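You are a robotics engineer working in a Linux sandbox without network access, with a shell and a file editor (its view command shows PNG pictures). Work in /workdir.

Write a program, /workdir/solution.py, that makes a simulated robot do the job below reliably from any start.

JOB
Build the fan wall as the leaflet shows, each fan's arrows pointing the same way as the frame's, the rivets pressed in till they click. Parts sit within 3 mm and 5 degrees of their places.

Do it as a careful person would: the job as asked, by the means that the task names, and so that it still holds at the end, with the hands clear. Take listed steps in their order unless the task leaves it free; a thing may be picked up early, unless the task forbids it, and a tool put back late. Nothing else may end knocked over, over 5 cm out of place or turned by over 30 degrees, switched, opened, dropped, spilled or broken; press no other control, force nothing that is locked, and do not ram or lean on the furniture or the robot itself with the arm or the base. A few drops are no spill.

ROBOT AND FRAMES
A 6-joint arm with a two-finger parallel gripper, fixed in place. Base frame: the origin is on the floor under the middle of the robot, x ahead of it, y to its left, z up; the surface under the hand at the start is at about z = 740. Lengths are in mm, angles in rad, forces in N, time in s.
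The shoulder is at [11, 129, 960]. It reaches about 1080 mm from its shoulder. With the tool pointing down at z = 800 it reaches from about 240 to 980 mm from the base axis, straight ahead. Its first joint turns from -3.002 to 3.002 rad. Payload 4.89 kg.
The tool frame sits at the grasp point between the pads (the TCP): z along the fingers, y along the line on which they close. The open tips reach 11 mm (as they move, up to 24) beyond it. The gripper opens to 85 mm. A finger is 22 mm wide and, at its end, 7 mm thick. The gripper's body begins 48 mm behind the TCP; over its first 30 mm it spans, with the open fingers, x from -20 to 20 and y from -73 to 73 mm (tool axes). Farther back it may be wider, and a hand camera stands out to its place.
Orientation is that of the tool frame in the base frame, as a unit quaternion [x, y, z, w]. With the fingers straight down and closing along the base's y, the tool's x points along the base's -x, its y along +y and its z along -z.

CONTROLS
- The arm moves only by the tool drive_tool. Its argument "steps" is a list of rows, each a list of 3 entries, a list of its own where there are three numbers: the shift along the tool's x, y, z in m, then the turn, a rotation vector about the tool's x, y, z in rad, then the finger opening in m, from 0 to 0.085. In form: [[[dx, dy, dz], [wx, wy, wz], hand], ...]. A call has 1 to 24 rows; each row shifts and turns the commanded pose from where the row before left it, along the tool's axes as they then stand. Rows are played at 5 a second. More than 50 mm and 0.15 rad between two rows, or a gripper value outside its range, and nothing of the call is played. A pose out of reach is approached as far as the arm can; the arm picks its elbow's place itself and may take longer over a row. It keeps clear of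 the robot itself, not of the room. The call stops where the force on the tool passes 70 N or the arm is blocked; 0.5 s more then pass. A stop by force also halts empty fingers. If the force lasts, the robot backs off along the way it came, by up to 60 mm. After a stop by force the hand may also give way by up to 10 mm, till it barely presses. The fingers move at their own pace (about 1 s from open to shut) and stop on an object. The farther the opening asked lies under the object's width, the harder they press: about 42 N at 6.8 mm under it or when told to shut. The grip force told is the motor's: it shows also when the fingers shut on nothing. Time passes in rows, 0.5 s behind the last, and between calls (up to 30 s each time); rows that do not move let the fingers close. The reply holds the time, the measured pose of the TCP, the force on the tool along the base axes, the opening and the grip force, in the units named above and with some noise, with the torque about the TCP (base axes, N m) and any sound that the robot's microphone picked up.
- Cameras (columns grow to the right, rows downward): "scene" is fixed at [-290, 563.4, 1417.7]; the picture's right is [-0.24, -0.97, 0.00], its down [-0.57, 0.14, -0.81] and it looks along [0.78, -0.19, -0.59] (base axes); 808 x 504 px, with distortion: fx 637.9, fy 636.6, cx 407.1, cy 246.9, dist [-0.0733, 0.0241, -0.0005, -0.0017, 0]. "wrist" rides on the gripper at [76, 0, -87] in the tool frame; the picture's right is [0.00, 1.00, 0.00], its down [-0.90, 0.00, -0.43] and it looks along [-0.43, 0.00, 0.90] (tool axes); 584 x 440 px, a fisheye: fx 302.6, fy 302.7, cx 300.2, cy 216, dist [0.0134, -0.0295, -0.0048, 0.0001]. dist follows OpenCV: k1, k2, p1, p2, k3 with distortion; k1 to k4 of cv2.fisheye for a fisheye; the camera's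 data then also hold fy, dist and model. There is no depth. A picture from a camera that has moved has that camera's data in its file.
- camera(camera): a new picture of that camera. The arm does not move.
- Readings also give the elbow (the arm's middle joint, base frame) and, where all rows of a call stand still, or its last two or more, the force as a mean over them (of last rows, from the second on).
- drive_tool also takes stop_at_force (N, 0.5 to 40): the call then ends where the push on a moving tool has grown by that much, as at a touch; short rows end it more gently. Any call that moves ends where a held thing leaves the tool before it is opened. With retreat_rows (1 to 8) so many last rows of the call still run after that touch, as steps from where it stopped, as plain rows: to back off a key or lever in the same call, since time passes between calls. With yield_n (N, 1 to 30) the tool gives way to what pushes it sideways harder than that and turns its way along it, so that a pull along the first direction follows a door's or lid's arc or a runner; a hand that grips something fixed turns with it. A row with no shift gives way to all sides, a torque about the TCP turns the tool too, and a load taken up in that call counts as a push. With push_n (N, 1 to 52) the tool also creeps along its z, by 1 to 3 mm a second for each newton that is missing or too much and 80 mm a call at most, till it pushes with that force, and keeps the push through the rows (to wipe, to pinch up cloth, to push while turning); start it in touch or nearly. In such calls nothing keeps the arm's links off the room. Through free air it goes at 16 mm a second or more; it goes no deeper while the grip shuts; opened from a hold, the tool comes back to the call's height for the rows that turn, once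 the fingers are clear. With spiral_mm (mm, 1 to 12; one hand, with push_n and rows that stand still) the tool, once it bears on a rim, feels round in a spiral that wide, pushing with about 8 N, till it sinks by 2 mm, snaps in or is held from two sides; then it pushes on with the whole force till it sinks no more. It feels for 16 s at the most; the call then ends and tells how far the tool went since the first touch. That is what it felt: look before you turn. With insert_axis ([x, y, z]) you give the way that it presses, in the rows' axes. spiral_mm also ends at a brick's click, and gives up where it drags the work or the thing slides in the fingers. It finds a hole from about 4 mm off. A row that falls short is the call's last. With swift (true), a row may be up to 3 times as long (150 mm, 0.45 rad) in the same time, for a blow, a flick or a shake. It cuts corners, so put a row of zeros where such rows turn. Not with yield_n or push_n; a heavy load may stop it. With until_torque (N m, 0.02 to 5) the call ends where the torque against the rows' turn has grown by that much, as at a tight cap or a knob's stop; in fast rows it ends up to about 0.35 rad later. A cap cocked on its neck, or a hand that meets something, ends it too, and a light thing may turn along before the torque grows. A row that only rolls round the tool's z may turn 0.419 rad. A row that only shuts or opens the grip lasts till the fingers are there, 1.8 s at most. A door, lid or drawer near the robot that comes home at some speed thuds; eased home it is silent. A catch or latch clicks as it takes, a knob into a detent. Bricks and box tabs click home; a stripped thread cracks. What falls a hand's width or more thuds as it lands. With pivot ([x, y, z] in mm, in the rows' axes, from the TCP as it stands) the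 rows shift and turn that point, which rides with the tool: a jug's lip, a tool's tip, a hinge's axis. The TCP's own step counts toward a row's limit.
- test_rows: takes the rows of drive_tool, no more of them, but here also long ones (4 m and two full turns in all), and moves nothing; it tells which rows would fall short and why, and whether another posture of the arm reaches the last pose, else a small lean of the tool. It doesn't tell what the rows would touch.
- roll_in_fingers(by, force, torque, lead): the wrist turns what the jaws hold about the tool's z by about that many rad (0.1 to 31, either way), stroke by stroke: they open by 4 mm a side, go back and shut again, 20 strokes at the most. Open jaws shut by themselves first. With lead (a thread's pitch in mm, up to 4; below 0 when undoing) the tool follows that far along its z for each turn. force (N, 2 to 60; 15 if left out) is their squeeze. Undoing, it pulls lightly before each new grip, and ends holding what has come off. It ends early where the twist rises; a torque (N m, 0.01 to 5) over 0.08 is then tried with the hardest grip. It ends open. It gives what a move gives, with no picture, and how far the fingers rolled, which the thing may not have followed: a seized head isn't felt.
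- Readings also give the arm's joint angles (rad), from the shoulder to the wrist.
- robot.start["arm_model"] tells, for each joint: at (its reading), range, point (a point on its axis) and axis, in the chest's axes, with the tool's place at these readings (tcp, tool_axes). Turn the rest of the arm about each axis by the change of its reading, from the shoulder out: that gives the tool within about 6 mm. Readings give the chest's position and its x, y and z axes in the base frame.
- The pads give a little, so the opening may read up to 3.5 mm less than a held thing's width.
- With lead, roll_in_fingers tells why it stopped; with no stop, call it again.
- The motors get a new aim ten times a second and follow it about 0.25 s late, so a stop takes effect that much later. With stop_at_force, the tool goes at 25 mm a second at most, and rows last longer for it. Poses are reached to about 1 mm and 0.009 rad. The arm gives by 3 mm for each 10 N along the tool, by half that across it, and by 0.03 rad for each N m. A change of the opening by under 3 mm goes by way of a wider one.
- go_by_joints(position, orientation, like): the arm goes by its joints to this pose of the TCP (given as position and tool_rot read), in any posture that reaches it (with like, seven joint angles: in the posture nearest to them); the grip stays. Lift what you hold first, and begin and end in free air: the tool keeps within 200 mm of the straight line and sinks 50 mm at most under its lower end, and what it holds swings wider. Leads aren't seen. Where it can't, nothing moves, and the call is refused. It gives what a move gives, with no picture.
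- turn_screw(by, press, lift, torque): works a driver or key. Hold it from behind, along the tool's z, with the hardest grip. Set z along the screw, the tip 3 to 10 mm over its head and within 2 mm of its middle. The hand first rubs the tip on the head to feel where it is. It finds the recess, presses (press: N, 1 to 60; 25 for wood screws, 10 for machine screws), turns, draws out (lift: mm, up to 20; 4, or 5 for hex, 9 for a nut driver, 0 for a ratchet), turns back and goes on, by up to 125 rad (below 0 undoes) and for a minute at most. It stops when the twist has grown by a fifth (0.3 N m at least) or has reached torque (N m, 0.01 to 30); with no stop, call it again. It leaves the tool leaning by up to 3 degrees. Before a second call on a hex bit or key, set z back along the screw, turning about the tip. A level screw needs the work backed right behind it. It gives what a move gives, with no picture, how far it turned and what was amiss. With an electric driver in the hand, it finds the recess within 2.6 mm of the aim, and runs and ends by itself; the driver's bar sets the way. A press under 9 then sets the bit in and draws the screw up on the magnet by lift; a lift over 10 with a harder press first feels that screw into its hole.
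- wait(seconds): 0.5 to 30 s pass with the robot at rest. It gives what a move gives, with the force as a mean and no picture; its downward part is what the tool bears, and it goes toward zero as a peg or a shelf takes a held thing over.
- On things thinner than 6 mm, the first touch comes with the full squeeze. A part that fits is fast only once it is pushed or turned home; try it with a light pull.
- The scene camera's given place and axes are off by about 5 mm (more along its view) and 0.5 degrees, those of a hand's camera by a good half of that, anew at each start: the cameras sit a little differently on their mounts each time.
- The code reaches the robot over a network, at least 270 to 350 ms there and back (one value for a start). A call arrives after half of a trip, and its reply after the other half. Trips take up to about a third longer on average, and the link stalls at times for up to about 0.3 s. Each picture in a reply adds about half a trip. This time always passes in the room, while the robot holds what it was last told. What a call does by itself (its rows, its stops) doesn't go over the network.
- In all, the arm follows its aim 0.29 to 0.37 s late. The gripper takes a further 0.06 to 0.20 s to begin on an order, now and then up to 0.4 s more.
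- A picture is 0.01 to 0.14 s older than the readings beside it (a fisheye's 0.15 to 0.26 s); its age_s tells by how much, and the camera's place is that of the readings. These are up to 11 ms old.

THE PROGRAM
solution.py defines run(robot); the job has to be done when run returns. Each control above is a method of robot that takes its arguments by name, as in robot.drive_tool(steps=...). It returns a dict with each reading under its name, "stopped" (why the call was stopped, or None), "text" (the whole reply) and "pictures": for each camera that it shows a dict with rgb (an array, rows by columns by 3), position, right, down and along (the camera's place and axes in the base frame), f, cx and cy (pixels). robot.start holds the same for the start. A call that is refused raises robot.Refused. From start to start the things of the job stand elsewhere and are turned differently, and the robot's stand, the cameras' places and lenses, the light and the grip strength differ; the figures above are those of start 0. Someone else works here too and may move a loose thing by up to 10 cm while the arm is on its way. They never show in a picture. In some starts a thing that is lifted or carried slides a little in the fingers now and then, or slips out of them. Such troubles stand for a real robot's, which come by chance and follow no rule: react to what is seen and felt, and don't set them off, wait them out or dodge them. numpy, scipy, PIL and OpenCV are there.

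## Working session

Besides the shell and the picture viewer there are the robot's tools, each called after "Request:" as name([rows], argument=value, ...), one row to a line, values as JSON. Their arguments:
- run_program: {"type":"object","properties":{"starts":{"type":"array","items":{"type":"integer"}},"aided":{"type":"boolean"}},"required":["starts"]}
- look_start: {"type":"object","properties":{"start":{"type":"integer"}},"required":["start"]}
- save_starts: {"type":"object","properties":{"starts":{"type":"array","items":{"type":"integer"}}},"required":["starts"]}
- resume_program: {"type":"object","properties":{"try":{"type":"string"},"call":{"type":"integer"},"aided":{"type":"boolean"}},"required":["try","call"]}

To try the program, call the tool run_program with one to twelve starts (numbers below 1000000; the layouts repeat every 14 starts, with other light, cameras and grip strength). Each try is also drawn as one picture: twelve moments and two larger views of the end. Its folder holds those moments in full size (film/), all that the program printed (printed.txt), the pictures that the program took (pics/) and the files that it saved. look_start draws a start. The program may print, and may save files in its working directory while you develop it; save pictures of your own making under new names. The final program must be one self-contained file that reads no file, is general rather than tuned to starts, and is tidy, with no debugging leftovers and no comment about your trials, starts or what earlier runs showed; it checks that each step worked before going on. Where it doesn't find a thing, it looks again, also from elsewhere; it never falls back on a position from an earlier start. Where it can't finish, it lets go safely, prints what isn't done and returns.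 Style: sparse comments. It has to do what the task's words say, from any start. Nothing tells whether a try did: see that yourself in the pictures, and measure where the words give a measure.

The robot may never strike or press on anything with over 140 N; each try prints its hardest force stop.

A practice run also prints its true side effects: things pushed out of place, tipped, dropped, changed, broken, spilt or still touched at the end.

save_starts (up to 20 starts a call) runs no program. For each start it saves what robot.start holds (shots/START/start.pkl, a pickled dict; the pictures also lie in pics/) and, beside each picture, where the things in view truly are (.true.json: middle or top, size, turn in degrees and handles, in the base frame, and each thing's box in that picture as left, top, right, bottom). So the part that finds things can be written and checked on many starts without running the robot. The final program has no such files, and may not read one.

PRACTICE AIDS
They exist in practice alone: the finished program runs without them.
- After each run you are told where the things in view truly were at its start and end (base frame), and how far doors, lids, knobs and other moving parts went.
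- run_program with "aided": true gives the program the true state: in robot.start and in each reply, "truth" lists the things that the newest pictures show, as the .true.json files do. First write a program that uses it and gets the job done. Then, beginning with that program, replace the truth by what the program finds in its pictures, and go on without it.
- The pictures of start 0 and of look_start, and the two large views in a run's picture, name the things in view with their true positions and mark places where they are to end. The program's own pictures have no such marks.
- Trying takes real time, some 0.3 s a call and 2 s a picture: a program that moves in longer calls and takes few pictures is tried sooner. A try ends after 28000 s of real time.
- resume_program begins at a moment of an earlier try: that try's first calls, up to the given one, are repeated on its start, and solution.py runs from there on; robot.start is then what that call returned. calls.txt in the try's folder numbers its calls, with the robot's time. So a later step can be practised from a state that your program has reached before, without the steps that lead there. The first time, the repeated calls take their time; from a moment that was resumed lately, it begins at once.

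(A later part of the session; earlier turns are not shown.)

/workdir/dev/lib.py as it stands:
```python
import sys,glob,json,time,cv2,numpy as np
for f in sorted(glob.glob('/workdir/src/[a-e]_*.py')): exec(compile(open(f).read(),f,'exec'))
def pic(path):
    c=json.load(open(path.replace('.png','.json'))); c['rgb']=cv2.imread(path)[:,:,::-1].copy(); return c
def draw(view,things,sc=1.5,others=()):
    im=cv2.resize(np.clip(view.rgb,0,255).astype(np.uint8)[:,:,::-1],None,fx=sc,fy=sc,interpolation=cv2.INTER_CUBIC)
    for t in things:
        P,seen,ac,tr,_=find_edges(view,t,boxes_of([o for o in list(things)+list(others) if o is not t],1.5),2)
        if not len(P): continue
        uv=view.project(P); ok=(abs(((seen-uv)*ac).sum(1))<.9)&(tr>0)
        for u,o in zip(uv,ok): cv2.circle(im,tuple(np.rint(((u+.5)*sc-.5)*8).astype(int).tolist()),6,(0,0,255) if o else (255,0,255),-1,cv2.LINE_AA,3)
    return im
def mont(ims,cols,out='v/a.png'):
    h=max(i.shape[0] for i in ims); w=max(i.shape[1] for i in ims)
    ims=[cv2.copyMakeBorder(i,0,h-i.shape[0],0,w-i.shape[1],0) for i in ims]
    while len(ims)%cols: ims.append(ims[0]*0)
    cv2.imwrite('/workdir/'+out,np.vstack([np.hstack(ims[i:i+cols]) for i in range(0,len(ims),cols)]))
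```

```bash
cd /workdir; sed -n 312,445p src/e_job.py; grep -n "OFFSETS" -A4 src_v2/b_shapes.py; ls runs
```

```text
            boxes = self.obstacles(part)
            for grip in shape.grips:
                rating = self.rate_pick(part.T, grip, boxes, 1.0)
                if rating < np.inf:
                    cost = grip.cost + rating + self.misses[part] + 4 * self.misses[part, grip]
                    picks.append((cost - 40 * part.askew, part, grip, rating))
        picks.sort(key=lambda p: p[0])
        least, best = np.inf, None
        for cost, part, grip, rating in picks:
            cost += final.get(grip, np.inf) + 8 * (rating > 7)
            if cost < least:
                least, best = cost, (part, grip, None)
        for detour, way, onward in self.detours(shape, {g: g.cost + cost for g, cost in final.items()}):
            spots = {}
            for cost, part, grip, _ in picks[:60]:
                if cost + detour < least and laying(shape, way, grip) is not None:
                    if part not in spots:
                        spots[part] = list(islice(self.spots(part, way, onward), 120))
                    stop = self.stopover(part, grip, way, spots[part])
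                    if stop:
                        least, best = cost + detour, (part, grip, stop)
        return best

    @staticmethod
    def detours(shape, wanted):
        """Ways to lay a part down, each with the cost of going on from there and the grips to go on with."""
        ways = dict(enumerate(STOPOVERS[shape]))
        while wanted:
            further = {}
            for i, way in list(ways.items()):
                onward = [g for g in sorted(wanted, key=wanted.get) if (way @ g.T)[2, 2] < -0.6
                          and lowest(way @ g.T, hand_balls(g.width)) > 0.5]
                if onward:
                    cost = 12 + 2 * min(i, 2) + wanted[onward[0]]
                    yield cost, ways.pop(i), [g for g in onward[:12] if wanted[g] < wanted[onward[0]] + 5]
                    for g in shape.grips:
                        if laying(shape, way, g) is not None:
                            further[g] = min(further.get(g, np.inf), cost + g.cost)
            wanted = further

    def spots(self, part, way, onward=()):
        """Free places and turns on the mat, near ones first, from which one of these grips can take the part."""
        boxes, here = self.obstacles(part), part.T[:3, 3] * (1, 1, 0) + TABLE * Z

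        def room(balls):
            return min(self.room_on_mat(balls) + 5, clearance(balls, boxes), 100)

        places = [here + (x, y, 0) for x, y in product(range(-600, 601, 30), repeat=2)]
        places = [(room(np.r_[p, 0][None]), p) for p in places if 450 < norm((p - self.arm.base)[:2]) < 860]
        places = sorted((p for p in places if p[0] > 35), key=lambda p: norm(p[1] - here) - 4 * p[0])
        for (_, place), yaw in product(places[:150], deg(np.arange(0, 360, 15))):
            T = level(place, bearing(part.T[:3, 0]) + yaw)
            if room(placed(T @ way, part.shape.balls)) > 20 and (
                    not onward or any(self.rate_pick(T @ way, g, boxes, 12) < 5.5 for g in onward)):
                yield T

    def stopover(self, part, grip, way, spots):
        """The pose in which this grip lets the part go at one of the spots, and the pose it then rests in."""
        release, boxes = laying(part.shape, way, grip), self.obstacles(part)
        start = part.T @ grip.T
        for spot in sorted(spots, key=lambda s: apart(s @ release @ grip.T, start) @ np.array([1, 60])):
            if self.rate_pick(spot @ release, grip, boxes, 12) < 7:
                return spot @ release, spot @ way
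        return None


class Builder(Planner):
    def __init__(self, robot):
        super().__init__(robot)
        self.play = np.eye(4)
        self.grip = self.first_hold = self.source = self.stop = self.mishap = None

    def pick(self, part, grip):
        """Takes the part, unless closer looks call for a new plan."""
        arm = self.arm
        planned, views = part.T, []
        self.misses[part] += 1
        self.misses[part, grip] += 1
        for back in (75, 32):
            T = arm.within_reach(part.T @ grip.T @ pose(-back * Z))
            if views:
                arm.go(T)
            else:
                self.travel(T)
                arm.fingers(grip.opening)
            views.append(self.look())
            if not self.confirm(part, views[-1:]) or not self.confirm(part, views, (2, 2)):
                self.lose(part, 'is not where it was')
            distance, angle = apart(planned, part.T)
            if distance > 8 or angle > 0.15:
                self.misses[part, grip] -= 1
                return
        T = part.T @ grip.T
        arm.settle(T @ pose(-32 * Z if part.shape is not RIVET else -16 * Z), within=0.6 if grip.opening > 80 else 1)
        arm.trouble = part.T[:3, 3]
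        if not arm.feel((T - arm.T)[:3, 3] - 2 * T[:3, 2], 7):
            raise Upset('the fingers met something')
        arm.settle(T, within=0.7)
        arm.fingers(0)
        log('  grasp', arm.width, grip.width)  #dbg
        low, high = (-3.5, 1.5) if grip.exact else (-0.6 * grip.width, 15) if part.shape is RIVET else (-6, 6)
        if not low < arm.width - grip.width < high:
            arm.fingers(grip.opening)
            raise Upset(f'the {part.shape.name} is not in the fingers')
        self.misses[part, grip] -= 1
        self.held, self.grip, self.width, self.source = part, grip, arm.width, (arm.T, part.T)
        self.hold = self.first_hold = squared(inv(arm.T) @ part.T, inv(grip.T))
        if not arm.feel(20 * Z, 25):
            self.let_go(grip.opening)
            raise Upset(f'the {part.shape.name} is stuck')
        self.check_grip()

    def lose(self, part, why):
        self.things.remove(part)
        self.arm.trouble = part.T[:3, 3]
        raise Upset(f'the {part.shape.name} {why}')

    def measure_hold(self, view):
        """Sees how the part sits in the fingers; tells whether it was seen.

        The picture tells small changes poorly, so the hold is taken to have changed only on good evidence.
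        """
        self.check_grip()
        part, axes, others, tip = self.held, view.tool[:3, :3], self.others(), finger_tip(self.width)
        view = copy(view)
        view.hand = view.hand[:-len(part.boxes())]

        def attempt(hold, turns):
            trial = part.moved(view.tool @ hold)
            fit([view], trial, (2, 0.3, 2, 0.004, 0.06 if turns else 0.003, 0.004), others, axes, (7, 5, 3, 2, 2))
            return trial

        def is_pinched(trial):
            x, _, z, r = placed(inv(view.tool) @ trial.T, part.shape.balls).T
283:OFFSETS = {FAN: CROSS, GUARD: CROSS, RAIL: CROSS,
284-           RIVET: [(0, y) for y in (0, *both(1.3, 2.6))] + [(x, 0) for x in both(1.3)]}
285-ENTRY_FORCE = {FAN: 5, GUARD: 4, RAIL: 6, RIVET: 4}
286-PRESSED = TABLE + 100.7
287-SLOTS = ([Slot(f'fan {i + 1}', FAN, pose((x, ROW, 44)), 81, -40 * Z, 16) for i, x in enumerate(BAYS)]
002_start1
003_start0
004_start0
005_start0
006_start0
007_start0
008_start0
009_start15
009_start16
009_start17
009_start18
009_start19
009_start20
009_start21
009_start22
009_start24
009_start25
009_start26
009_start27
010_start0
010_start2
011_start0
011_start2
012_start0
012_start2
013_start1
013_start3
013_start4
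013_start5
014_start0
014_start1
014_start3
014_start5
015_start0
015_start1
015_start3
015_start5
```

View /workdir/start0/pics/000_scene.png

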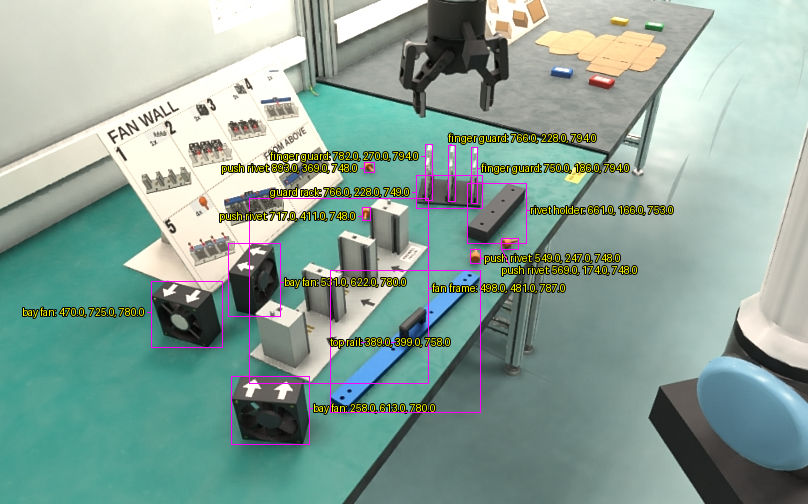

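```bash
cd /workdir; sed -n 292,312p src/e_job.py; grep -n "CROSS" src_v2/b_shapes.py; for r in 015_start0 015_start1 015_start5 015_start3; do echo $r; grep -E "entry|seated|!!" runs/$r/log.txt | cut -c1-100 | tr '\n' ';' | sed 's/  */ /g'; echo; done
```

```text
                if T[2, 2] < -0.45:
                    poses = [shifted(T, Z * (slot.entry + 6 - short)), T, T @ pose(-20 * Z)]
                    cost = self.rate(poses, (width, width + slot.release), boxes, 0.5)
                    along = abs(T[:3, 2] @ self.frame.T[:3, 0]) if slot.shape is RIVET else 0
                    options += [(cost + 8 * along + short, seat, short)] if cost < np.inf else []
            if options:
                return min(options, key=lambda o: o[0])
        return None

    def plan(self, slot):
        """A part, a grip, and the stopover that is needed if that grip doesn't suit the part's place."""
        shape, parts = slot.shape, self.loose(slot.shape)
        boxes, final, picks = self.obstacles(*parts), {}, []
        for grip in (g for g in shape.grips if g.exact):
            seat = self.best_seat(slot, grip.T, grip.width, boxes)
            if seat:
                final[grip] = seat[0]
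        for part in parts:
            if shape is RIVET:
                part.T = max((part.T @ twin for twin in shape.twins), key=lambda T: T[2, 0])
            boxes = self.obstacles(part)
282:CROSS = [(0, 0), (1.5, 0), (-1.5, 0), (0, 1.5), (0, -1.5), (3, 0), (-3, 0)]
283:OFFSETS = {FAN: CROSS, GUARD: CROSS, RAIL: CROSS,
015_start0
 entry (0, 0) True left 73.3; seated, left -0.2 0; entry (0, 0) True left 73.7; seated, left -0.3 0; entry (0, 0) True left 73.4; seated, left -0.6 0;!! the arm fell short; entry (0, 0) True left 72.5; seated, left -0.4 0; entry (0, 0) True left 72.0; seated, left 7.1 0;!! the arm fell short;!! the guard has slipped out;!! stopped in row 1: the held thing left the tool; the commanded pose is now the measured one; entry (0, 0) True left 73.0; seated, left -0.7 0; entry (0, 0) True left 2.8; seated, left -1.5 0; entry (0, 0) False left 11.1; entry (0, -1.3) False left 9.5; entry (0, 1.3) True left 3.6; seated, left 0.3 0; entry (0, 0) True left 4.6; seated, left 0.1 0;!! stopped in row 1: the held thing left the tool; the commanded pose is now the measured one; entry (0, 0) False left 10.1; entry (0, -1.3) False left 10.0; entry (0, 1.3) False left 10.3; entry (0, -2.6) True left 4.0; seated, left 0.0 0;!! the rivet is not where it was; entry (0, 0) True left 1.9; seated, left 0.2 0;
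015_start1
 entry (0, 0) True left 72.8; seated, left -0.1 0; entry (0, 0) True left 72.7; seated, left 0.2 0;!! stopped in row 11: the held thing left the tool; the commanded pose is now the measured one; entry (0, 0) True left 72.4; seated, left 0.2 0; entry (0, 0) True left 72.2; seated, left 0.1 0; entry (0, 0) True left 73.7; seated, left -0.3 0; entry (0, 0) False left 84.7; entry (0, 0) True left 72.4; seated, left 60.7 0; entry (0, 0) True left 72.7; seated, left 34.7 0; entry (1.5, 0) True left 73.8; seated, left 34.7 0; entry (1.5, 0) True left 74.0; seated, left 22.5 0; entry (1.5, 0) True left 73.7; seated, left 22.7 0; entry (1.5, 0) True left 73.4; seated, left 26.3 0; entry (-1.5, 0) True left 73.7; seated, left 26.3 0; entry (0, 1.5) True left 73.8; seated, left 26.0 0;!! guard 3 does not go in;!! the guard is not where it was; entry (0, 0) False left 79.6; entry (1.5, 0) False left 79.6; entry (-1.5, 0) False left 79.5; entry (0, 1.5) False left 80.0; entry (0, -1.5) False left 79.6; entry (3, 0) False left 79.4; entry (-3, 0) False left 79.8; entry (0, 0) False left 79.5; entry (0, 0) False left 80.7;!! guard 3 does not go in; entry (0, 0) True left 73.3; seated, left 7.3 6;!! the top rail is not where it was; entry (0, 0) True left 0.7; seated, left -1.9 0;!! stopped in row 13: the held thing left the tool; the commanded pose is now the measured one; entry (0, 0) True left 4.2; seated, left 0.0 0; entry (0, 0) True left 2.3; seated, left 0.4 0; entry (0, 0) False left 11.2; entry (0, -1.3) False left 11.3; entry (0, 1.3) False left 11.2; entry (0, -2.6) False left 11.3; entry (0, 2.6) False left 11.3; entry (-1.3, 0) False left 11.1; entry (1.3, 0) False left 11.4; entry (0, 0) False left 11.0; entry (0, -1.3) False left 11.2;!! rivet 3 does not go in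; entry (0, 0) True left 3.1; seated, left -0.1 0; entry (0, 0) True left 2.5; seated, left -0.6 0;
015_start5
 entry (0, 0) True left 72.5; seated, left -0.0 0; entry (0, 0) True left 72.3; seated, left -0.4 0; entry (0, 0) True left 73.7; seated, left -0.2 0; entry (0, 0) True left 73.0; seated, left -0.0 0; entry (0, 0) True left 74.1; seated, left -0.4 0; entry (0, 0) True left 73.4; seated, left -0.3 0; entry (0, 0) True left 1.4; seated, left -1.3 0; entry (0, 0) True left 2.2; seated, left 0.4 0; entry (0, 0) True left 3.2; seated, left 0.3 0; entry (0, 0) True left 3.1; seated, left 0.5 0; entry (0, 0) True left 2.3; seated, left 0.5 0;
015_start3
 entry (0, 0) True left 71.8; seated, left -0.8 0; entry (0, 0) True left 72.9; seated, left -0.6 0;!! stopped in row 12: the held thing left the tool; the commanded pose is now the measured one; entry (0, 0) True left 73.5; seated, left 0.1 0; entry (0, 0) True left 73.8; seated, left -0.1 0;!! stopped in row 7: the held thing left the tool; the commanded pose is now the measured one;!! the guard is not in the fingers;!! the guard has slipped out;!! stopped in row 1: the held thing left the tool; the commanded pose is now the measured one; entry (0, 0) True left 72.9; seated, left -0.6 0; entry (0, 0) True left 73.0; seated, left -0.0 0;!! the top rail is not where it was;!! stopped in row 8: the held thing left the tool; the commanded pose is now the measured one;!! the top rail is not in the fingers;!! no top rail can be taken;
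```

```bash
cd /workdir; cat dev/fake.py; sed -n 1,60p runs/015_start0/log.txt | cut -c1-200
```

```text
exec(open('/workdir/dev/lib.py').read())
import pickle
LOG=[]
print_=print
def print(*a,**k): len(a)==2 and a[0] in [s.name for s in SLOTS] or print_(*a,**k)
def log(*a): LOG.append(' '.join(str(np.round(x,1).tolist() if isinstance(x,np.ndarray) else x) for x in a))
def note(r): pass
def seen(*a): pass
def tell(t): return '%s %s'%(t.shape.name,t.T[:3,3].round())
def layout(i):
    T=[]
    fs=[json.load(open(f)) for f in glob.glob('shots/%d/pics/*.true.json'%i)]
    for d in glob.glob('runs/009_start%d/log.json'%(i+14)): fs.append(json.load(open(d)))
    for J in fs:
        for t in (J['things'] if isinstance(J,dict) else J):
            if not any(u['name']==t['name'] and norm(np.subtract(u['centre'],t['centre']))<12 for u in T): T.append(t)
    R={'fan frame':FRAME_STANDS,'bay fan':FAN_STANDS,'finger guard':GUARD_STANDS,'top rail':RAIL_LIES,'push rivet':RIVET_LIES,'guard rack':RACK_STANDS,'rivet holder':HOLDER_STANDS,'leaflet':LEAFLET_STANDS}
    out=[]
    for t in T:
        if t['name'] not in R: continue
        r=R[t['name']]; y=deg(t['yaw']); p=np.array(t['centre'][:2]+[740.])
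        if r is RIVET_LIES: y+=pi/2; p-=9.25*toward(y)
        out.append(Thing(r.shape,level(p,y)@r.T))
    return out
class Fake:
    Refused=ValueError
    def __init__(s,i):
        s.start=pickle.load(open('shots/%d/start.pkl'%i,'rb')); s.T=pose(s.start['position'],Rotation.from_quat(s.start['tool_rot']).as_matrix()); s.rows=0; s.b=None
    def drive_tool(s,steps,**k):
        for d,w,h in steps:
            assert norm(d)<=.05 and norm(w)<=.15,(d,w)
            s.T=s.T@pose(np.array(d)*1000,rot(w)); s.rows+=1
            if not s.b.arm.posture(s.T): log('!! UNREACHABLE',s.T[:3,3])
        return dict(position=s.T[:3,3].copy(),tool_rot=Rotation.from_matrix(s.T[:3,:3]).as_quat(),width=h*1000 or s.b.w,stopped=None,ft_force=[0,0,0],torque=[0,0,0],text='heard: snap')
class B(Builder):
    w=0
    def look(s): return None
    def track_frame(s,*a): pass
    def confirm(s,*a): return True
    def measure_hold(s,*a): return True
    def offset(s,*a): return 0.0
    def push(s,*a): super().push(*a); return True
    def inspect(s,p): return True
    def room_on_mat(s,p):
        f=s.frame.T; rail=s.rail0; n=f[:3,1]*np.sign(f[:3,1]@(f[:3,3]-s.arm.base))
        return min(100,((p[:,:3]-rail)@n).min()+40)
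    def find_holes(s,slot): assert s.peek(apply(s.frame.T, slot.T[:3, 3]), 190, -90)
    def pick(s,part,grip): s.w=grip.width; super().pick(part,grip)
    def set_down(s,*a):
        f=s.arm.sink; s.arm.sink=lambda h,force,step=4: f(h+6,force)
        super().set_down(*a); s.arm.sink=f
    def recount(s,*a): raise SystemError('no plan')
    def views_of(s,*a): return [1]
    def survey(s):
        s.arm.fingers(85); s.ahead=bearing(s.frame.T[:3,3]-s.arm.base); s.middle=(s.arm.base+720*toward(s.ahead))*(1,1,0)+TABLE*Z
        s.sweep(); c=s.frame.T[:3,3]+50*Z
        n=[len(s.peek(c,270,y)) for y in (120,30,-60,-150)]+[len(s.peek(c,280,-90,35))]
        if min(n)==0: log('!! cal',n)
        return True
def go(i,things=None):
    r=Fake(i); b=r.b=B(r); b.things=things or layout(i); b.frame=next(t for t in b.things if t.shape is FRAME); b.rail0=next(t for t in b.things if t.shape is RAIL).T[:3,3]
    go.b=b; LOG.clear(); t0=time.time()
    try: left=[s.name for s in b.build()]
    except SystemError as e: left=[l for l in LOG if l.startswith('==')][-1]+' no plan; loose %s'%[tell(t) for t in b.things if not t.slot and t.shape in (FAN,GUARD,RIVET)]
    print(i,'left',left[:1] if isinstance(left,list) else left[:75],'rows',r.rows,'%.0fs'%(time.time()-t0),'stops',sum(l.startswith('  plan') and not l.endswith('None') for l in LOG),'short',[l.split()[3] for l in LOG if l.startswith('  travel') and 'short 0.0' not in l],[l for l in LOG if '!!' in l][:3])
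if __name__=='__main__':
    for i in map(int,sys.argv[1].split(',')):
        T=layout(i)
        if 'tumble' in sys.argv:
            rng=np.random.default_rng(i); seen_=set()
            for t in T:
                R=[r for r in RESTS[8:] if r.shape is t.shape]
                if R and (t.shape not in seen_):
                    seen_.add(t.shape); r=R[rng.integers(len(R))]; w=rng.integers(len(r.ways))
                    for k in range(300):
                        p=t.T[:3,3]*(1,1,0)+740*Z+np.r_[rng.normal(0,k/2+1,2),0]*(t.shape is not RAIL)
                        u=Thing(r.shape,level(p,rng.uniform(0,7) if t.shape is not RAIL else bearing(t.T[:3,0]))@r.ways[w])
                        if clearance(placed(u.T,u.shape.balls),pack(boxes_of([o for o in T if o is not t])))>8 and 500<norm(p[:2])<880: t.T=u.T; print('  ',t.shape.name,RESTS.index(r),w,end=''); break
        go(i,T)
        if len(sys.argv)>2: print('\n'.join(l for l in LOG if l.split()[0] in sys.argv[2:]))
  travel 0 short 0.0 to [776.7, -167.4, 1144.2]
    16  at [776.0, -166.2, 1143.9] err [-0.7, 1.2, -0.4] [-1.2, 1.0, 2.9] F [-0.6, 0.4, -0.4] M [-4.0, 2.0, 0.0] w 85.1
    2  at [777.1, -166.7, 1144.1] err [0.4, 0.8, -0.2] [-1.1, 1.0, 2.9] F [0.3, 0.4, 0.4] M [0.0, 1.0, 2.0] w 85.1
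  look 1 t 9.5 w 85.1
  travel 0 short 0.0 to [795.1, 36.6, 1144.2]
    6  at [796.1, 37.5, 1144.8] err [1.0, 0.8, 0.5] [-3.3, -1.0, 0.5] F [-0.3, -0.1, 0.3] M [-1.0, 0.0, 1.0] w 85.1
    2  at [796.0, 37.7, 1144.9] err [0.9, 1.0, 0.6] [-2.0, 0.2, -2.5] F [0.5, -0.6, -0.5] M [-1.0, -2.0, -2.0] w 85.1
  look 2 t 14.8 w 85.1
  travel 0 short 0.0 to [756.5, 237.9, 1144.2]
    6  at [758.6, 238.5, 1145.0] err [2.2, 0.6, 0.8] [-4.3, -1.1, -2.9] F [0.5, -0.2, -1.2] M [0.0, 1.0, -2.0] w 85.1
    2  at [758.6, 238.4, 1145.1] err [2.2, 0.5, 0.9] [-2.4, -2.3, -4.4] F [-1.5, 0.0, 0.0] M [0.0, 1.0, 2.0] w 85.1
  look 3 t 20.0 w 85.1
  travel 0 short 0.0 to [663.9, 420.7, 1144.2]
    6  at [665.8, 420.0, 1145.2] err [1.9, -0.7, 1.0] [0.0, -1.2, 1.3] F [-0.4, 1.3, 0.6] M [1.0, 0.0, 0.0] w 85.1
    2  at [666.0, 419.7, 1145.2] err [2.1, -1.0, 1.0] [1.0, 0.5, -0.6] F [0.4, 0.3, 0.3] M [1.0, -1.0, 0.0] w 85.1
  look 4 t 25.2 w 85.1
  travel 0 short 0.0 to [524.6, 570.9, 1144.2]
    6  at [525.1, 572.3, 1143.2] err [0.6, 1.4, -1.0] [4.0, -0.6, 5.1] F [-0.5, -0.3, -0.7] M [-1.0, -3.0, -2.0] w 85.1
    2  at [525.2, 572.2, 1143.4] err [0.7, 1.3, -0.8] [4.0, -0.6, 5.1] F [0.2, 0.7, -0.6] M [-3.0, 0.0, 2.0] w 85.1
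  look 5 t 30.5 w 85.1
  travel 0 short 0.0 to [349.2, 676.9, 1144.2]
    6  at [350.8, 678.6, 1143.0] err [1.6, 1.7, -1.3] [-1.2, -2.5, 1.5] F [-0.7, -0.2, 0.7] M [0.0, 1.0, -1.0] w 85.1
    2  at [351.0, 678.6, 1142.1] err [1.8, 1.7, -2.2] [-0.9, -0.5, 1.4] F [0.6, 0.3, -0.3] M [-4.0, 2.0, 5.0] w 85.1
  look 6 t 35.7 w 85.1
  travel 0 short 0.0 to [151.4, 730.4, 1144.2]
    6  at [151.1, 731.8, 1144.7] err [-0.2, 1.4, 0.5] [-0.9, -4.4, 3.1] F [0.6, 0.3, -0.2] M [0.0, 4.0, 3.0] w 85.1
    2  at [151.4, 731.8, 1144.7] err [0.1, 1.4, 0.5] [-2.7, -4.4, 0.9] F [-0.6, -1.0, 0.1] M [2.0, -2.0, 2.0] w 85.1
  look 7 t 40.8 w 85.1
  travel 0 short 0.0 to [547.0, 470.3, 953.3]
    24  at [517.3, 490.9, 968.4] err [0.7, 0.6, 0.4] [5.2, -0.0, 4.2] F [-0.5, -0.4, 0.6] M [0.0, -1.0, -2.0] w 85.1
    3  at [547.8, 470.6, 952.3] err [0.8, 0.3, -1.0] [4.1, 3.4, 1.5] F [0.4, 0.5, -0.1] M [-2.0, 1.0, -3.0] w 85.1
    2  at [547.7, 470.7, 952.4] err [0.7, 0.4, -0.9] [1.8, 3.6, -0.2] F [0.0, -0.4, 0.5] M [-1.0, 3.0, -2.0] w 85.1
  look 8 t 68.2 w 85.1
  travel 0 short 0.0 to [489.8, 433.8, 953.3]
    16  at [490.6, 434.1, 953.3] err [0.9, 0.3, 0.0] [-0.4, 2.0, 4.2] F [-0.7, 0.4, -0.2] M [2.0, -4.0, 0.0] w 85.1
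    2  at [490.4, 434.2, 953.2] err [0.7, 0.4, -0.0] [-0.3, 2.0, 4.2] F [0.0, 0.7, -1.1] M [1.0, 1.0, -1.0] w 85.1
  look 9 t 75.3 w 85.1
  travel 0 short 0.0 to [453.3, 491.1, 953.3]
    16  at [453.6, 491.2, 953.8] err [0.4, 0.1, 0.6] [1.3, -1.8, 8.3] F [0.6, -0.4, 0.5] M [5.0, 4.0, -1.0] w 85.1
    2  at [453.6, 491.2, 953.8] err [0.3, 0.1, 0.5] [0.8, 0.3, -1.9] F [-0.5, 0.6, -0.1] M [1.0, -1.0, 0.0] w 85.1
  look 10 t 82.7 w 85.1
  travel 0 short 0.0 to [510.5, 527.5, 953.3]
    16  at [511.5, 527.4, 952.9] err [0.9, -0.1, -0.4] [0.7, 3.1, -0.9] F [0.6, 0.6, 0.6] M [-2.0, 3.0, -3.0] w 85.1
    2  at [511.4, 527.5, 952.9] err [0.8, -0.0, -0.3] [0.9, 3.2, 0.7] F [-1.2, 0.3, -0.1] M [1.0, -2.0, -1.0] w 85.1
  look 11 t 89.9 w 85.1
  travel 0 short 0.0 to [394.3, 444.1, 930.7]
    15  at [393.5, 443.8, 931.4] err [-0.8, -0.2, 0.7] [-0.7, 0.8, 3.0] F [-0.6, -0.2, 0.8] M [2.0, 2.0, 1.0] w 85.1
    2  at [393.6, 443.8, 931.3] err [-0.7, -0.2, 0.6] [-0.8, 0.8, 3.1] F [-0.4, 0.5, 0.0] M [2.0, -2.0, -3.0] w 85.1
  look 12 t 96.9 w 85.1
calibrated 5 [-1.8, -1.9, 3.7] [0.2, 3.0, -0.7] frame(0) q0.96 [499.2, 481.6, 787.4] truth[-0.3, -0.1, -0.3] tilt 0
  stock top rail(0) q0.78 [389.6, 398.6, 758.0] truth[0.3, 0.9, 0.1] tilt 0
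  stock fan(0) q0.91 [531.5, 622.4, 780.0] truth[0.5, 0.1, 0.1] tilt 0
  stock fan(0) q0.91 [471.1, 725.7, 780.0] truth[-0.2, -0.1, 0.1] tilt 0
  stock fan(0) q0.89 [258.8, 613.5, 780.0] truth[0.1, 0.0, 0.1] tilt 0
  stock rack(0) q0.57 [767.1, 228.9, 749.5]
  stock guard(0) q0.81 [767.1, 228.6, 794.5] truth[-0.2, -0.0, -0.4] tilt 0
  stock guard(0) q0.83 [783.2, 270.8, 794.5] truth[-0.3, -0.3, -0.4] tilt 0
  stock guard(0) q0.73 [751.1, 186.2, 794.5] truth[-0.1, 0.3, -0.4] tilt 0
  stock holder(0) q0.87 [662.2, 166.2, 753.0] truth[-0.3, 0.3, 0.1] tilt 0
  stock rivet(90) q0.80 [570.8, 172.6, 748.5] truth[-0.9, 1.9, -0.4] tilt 90
```

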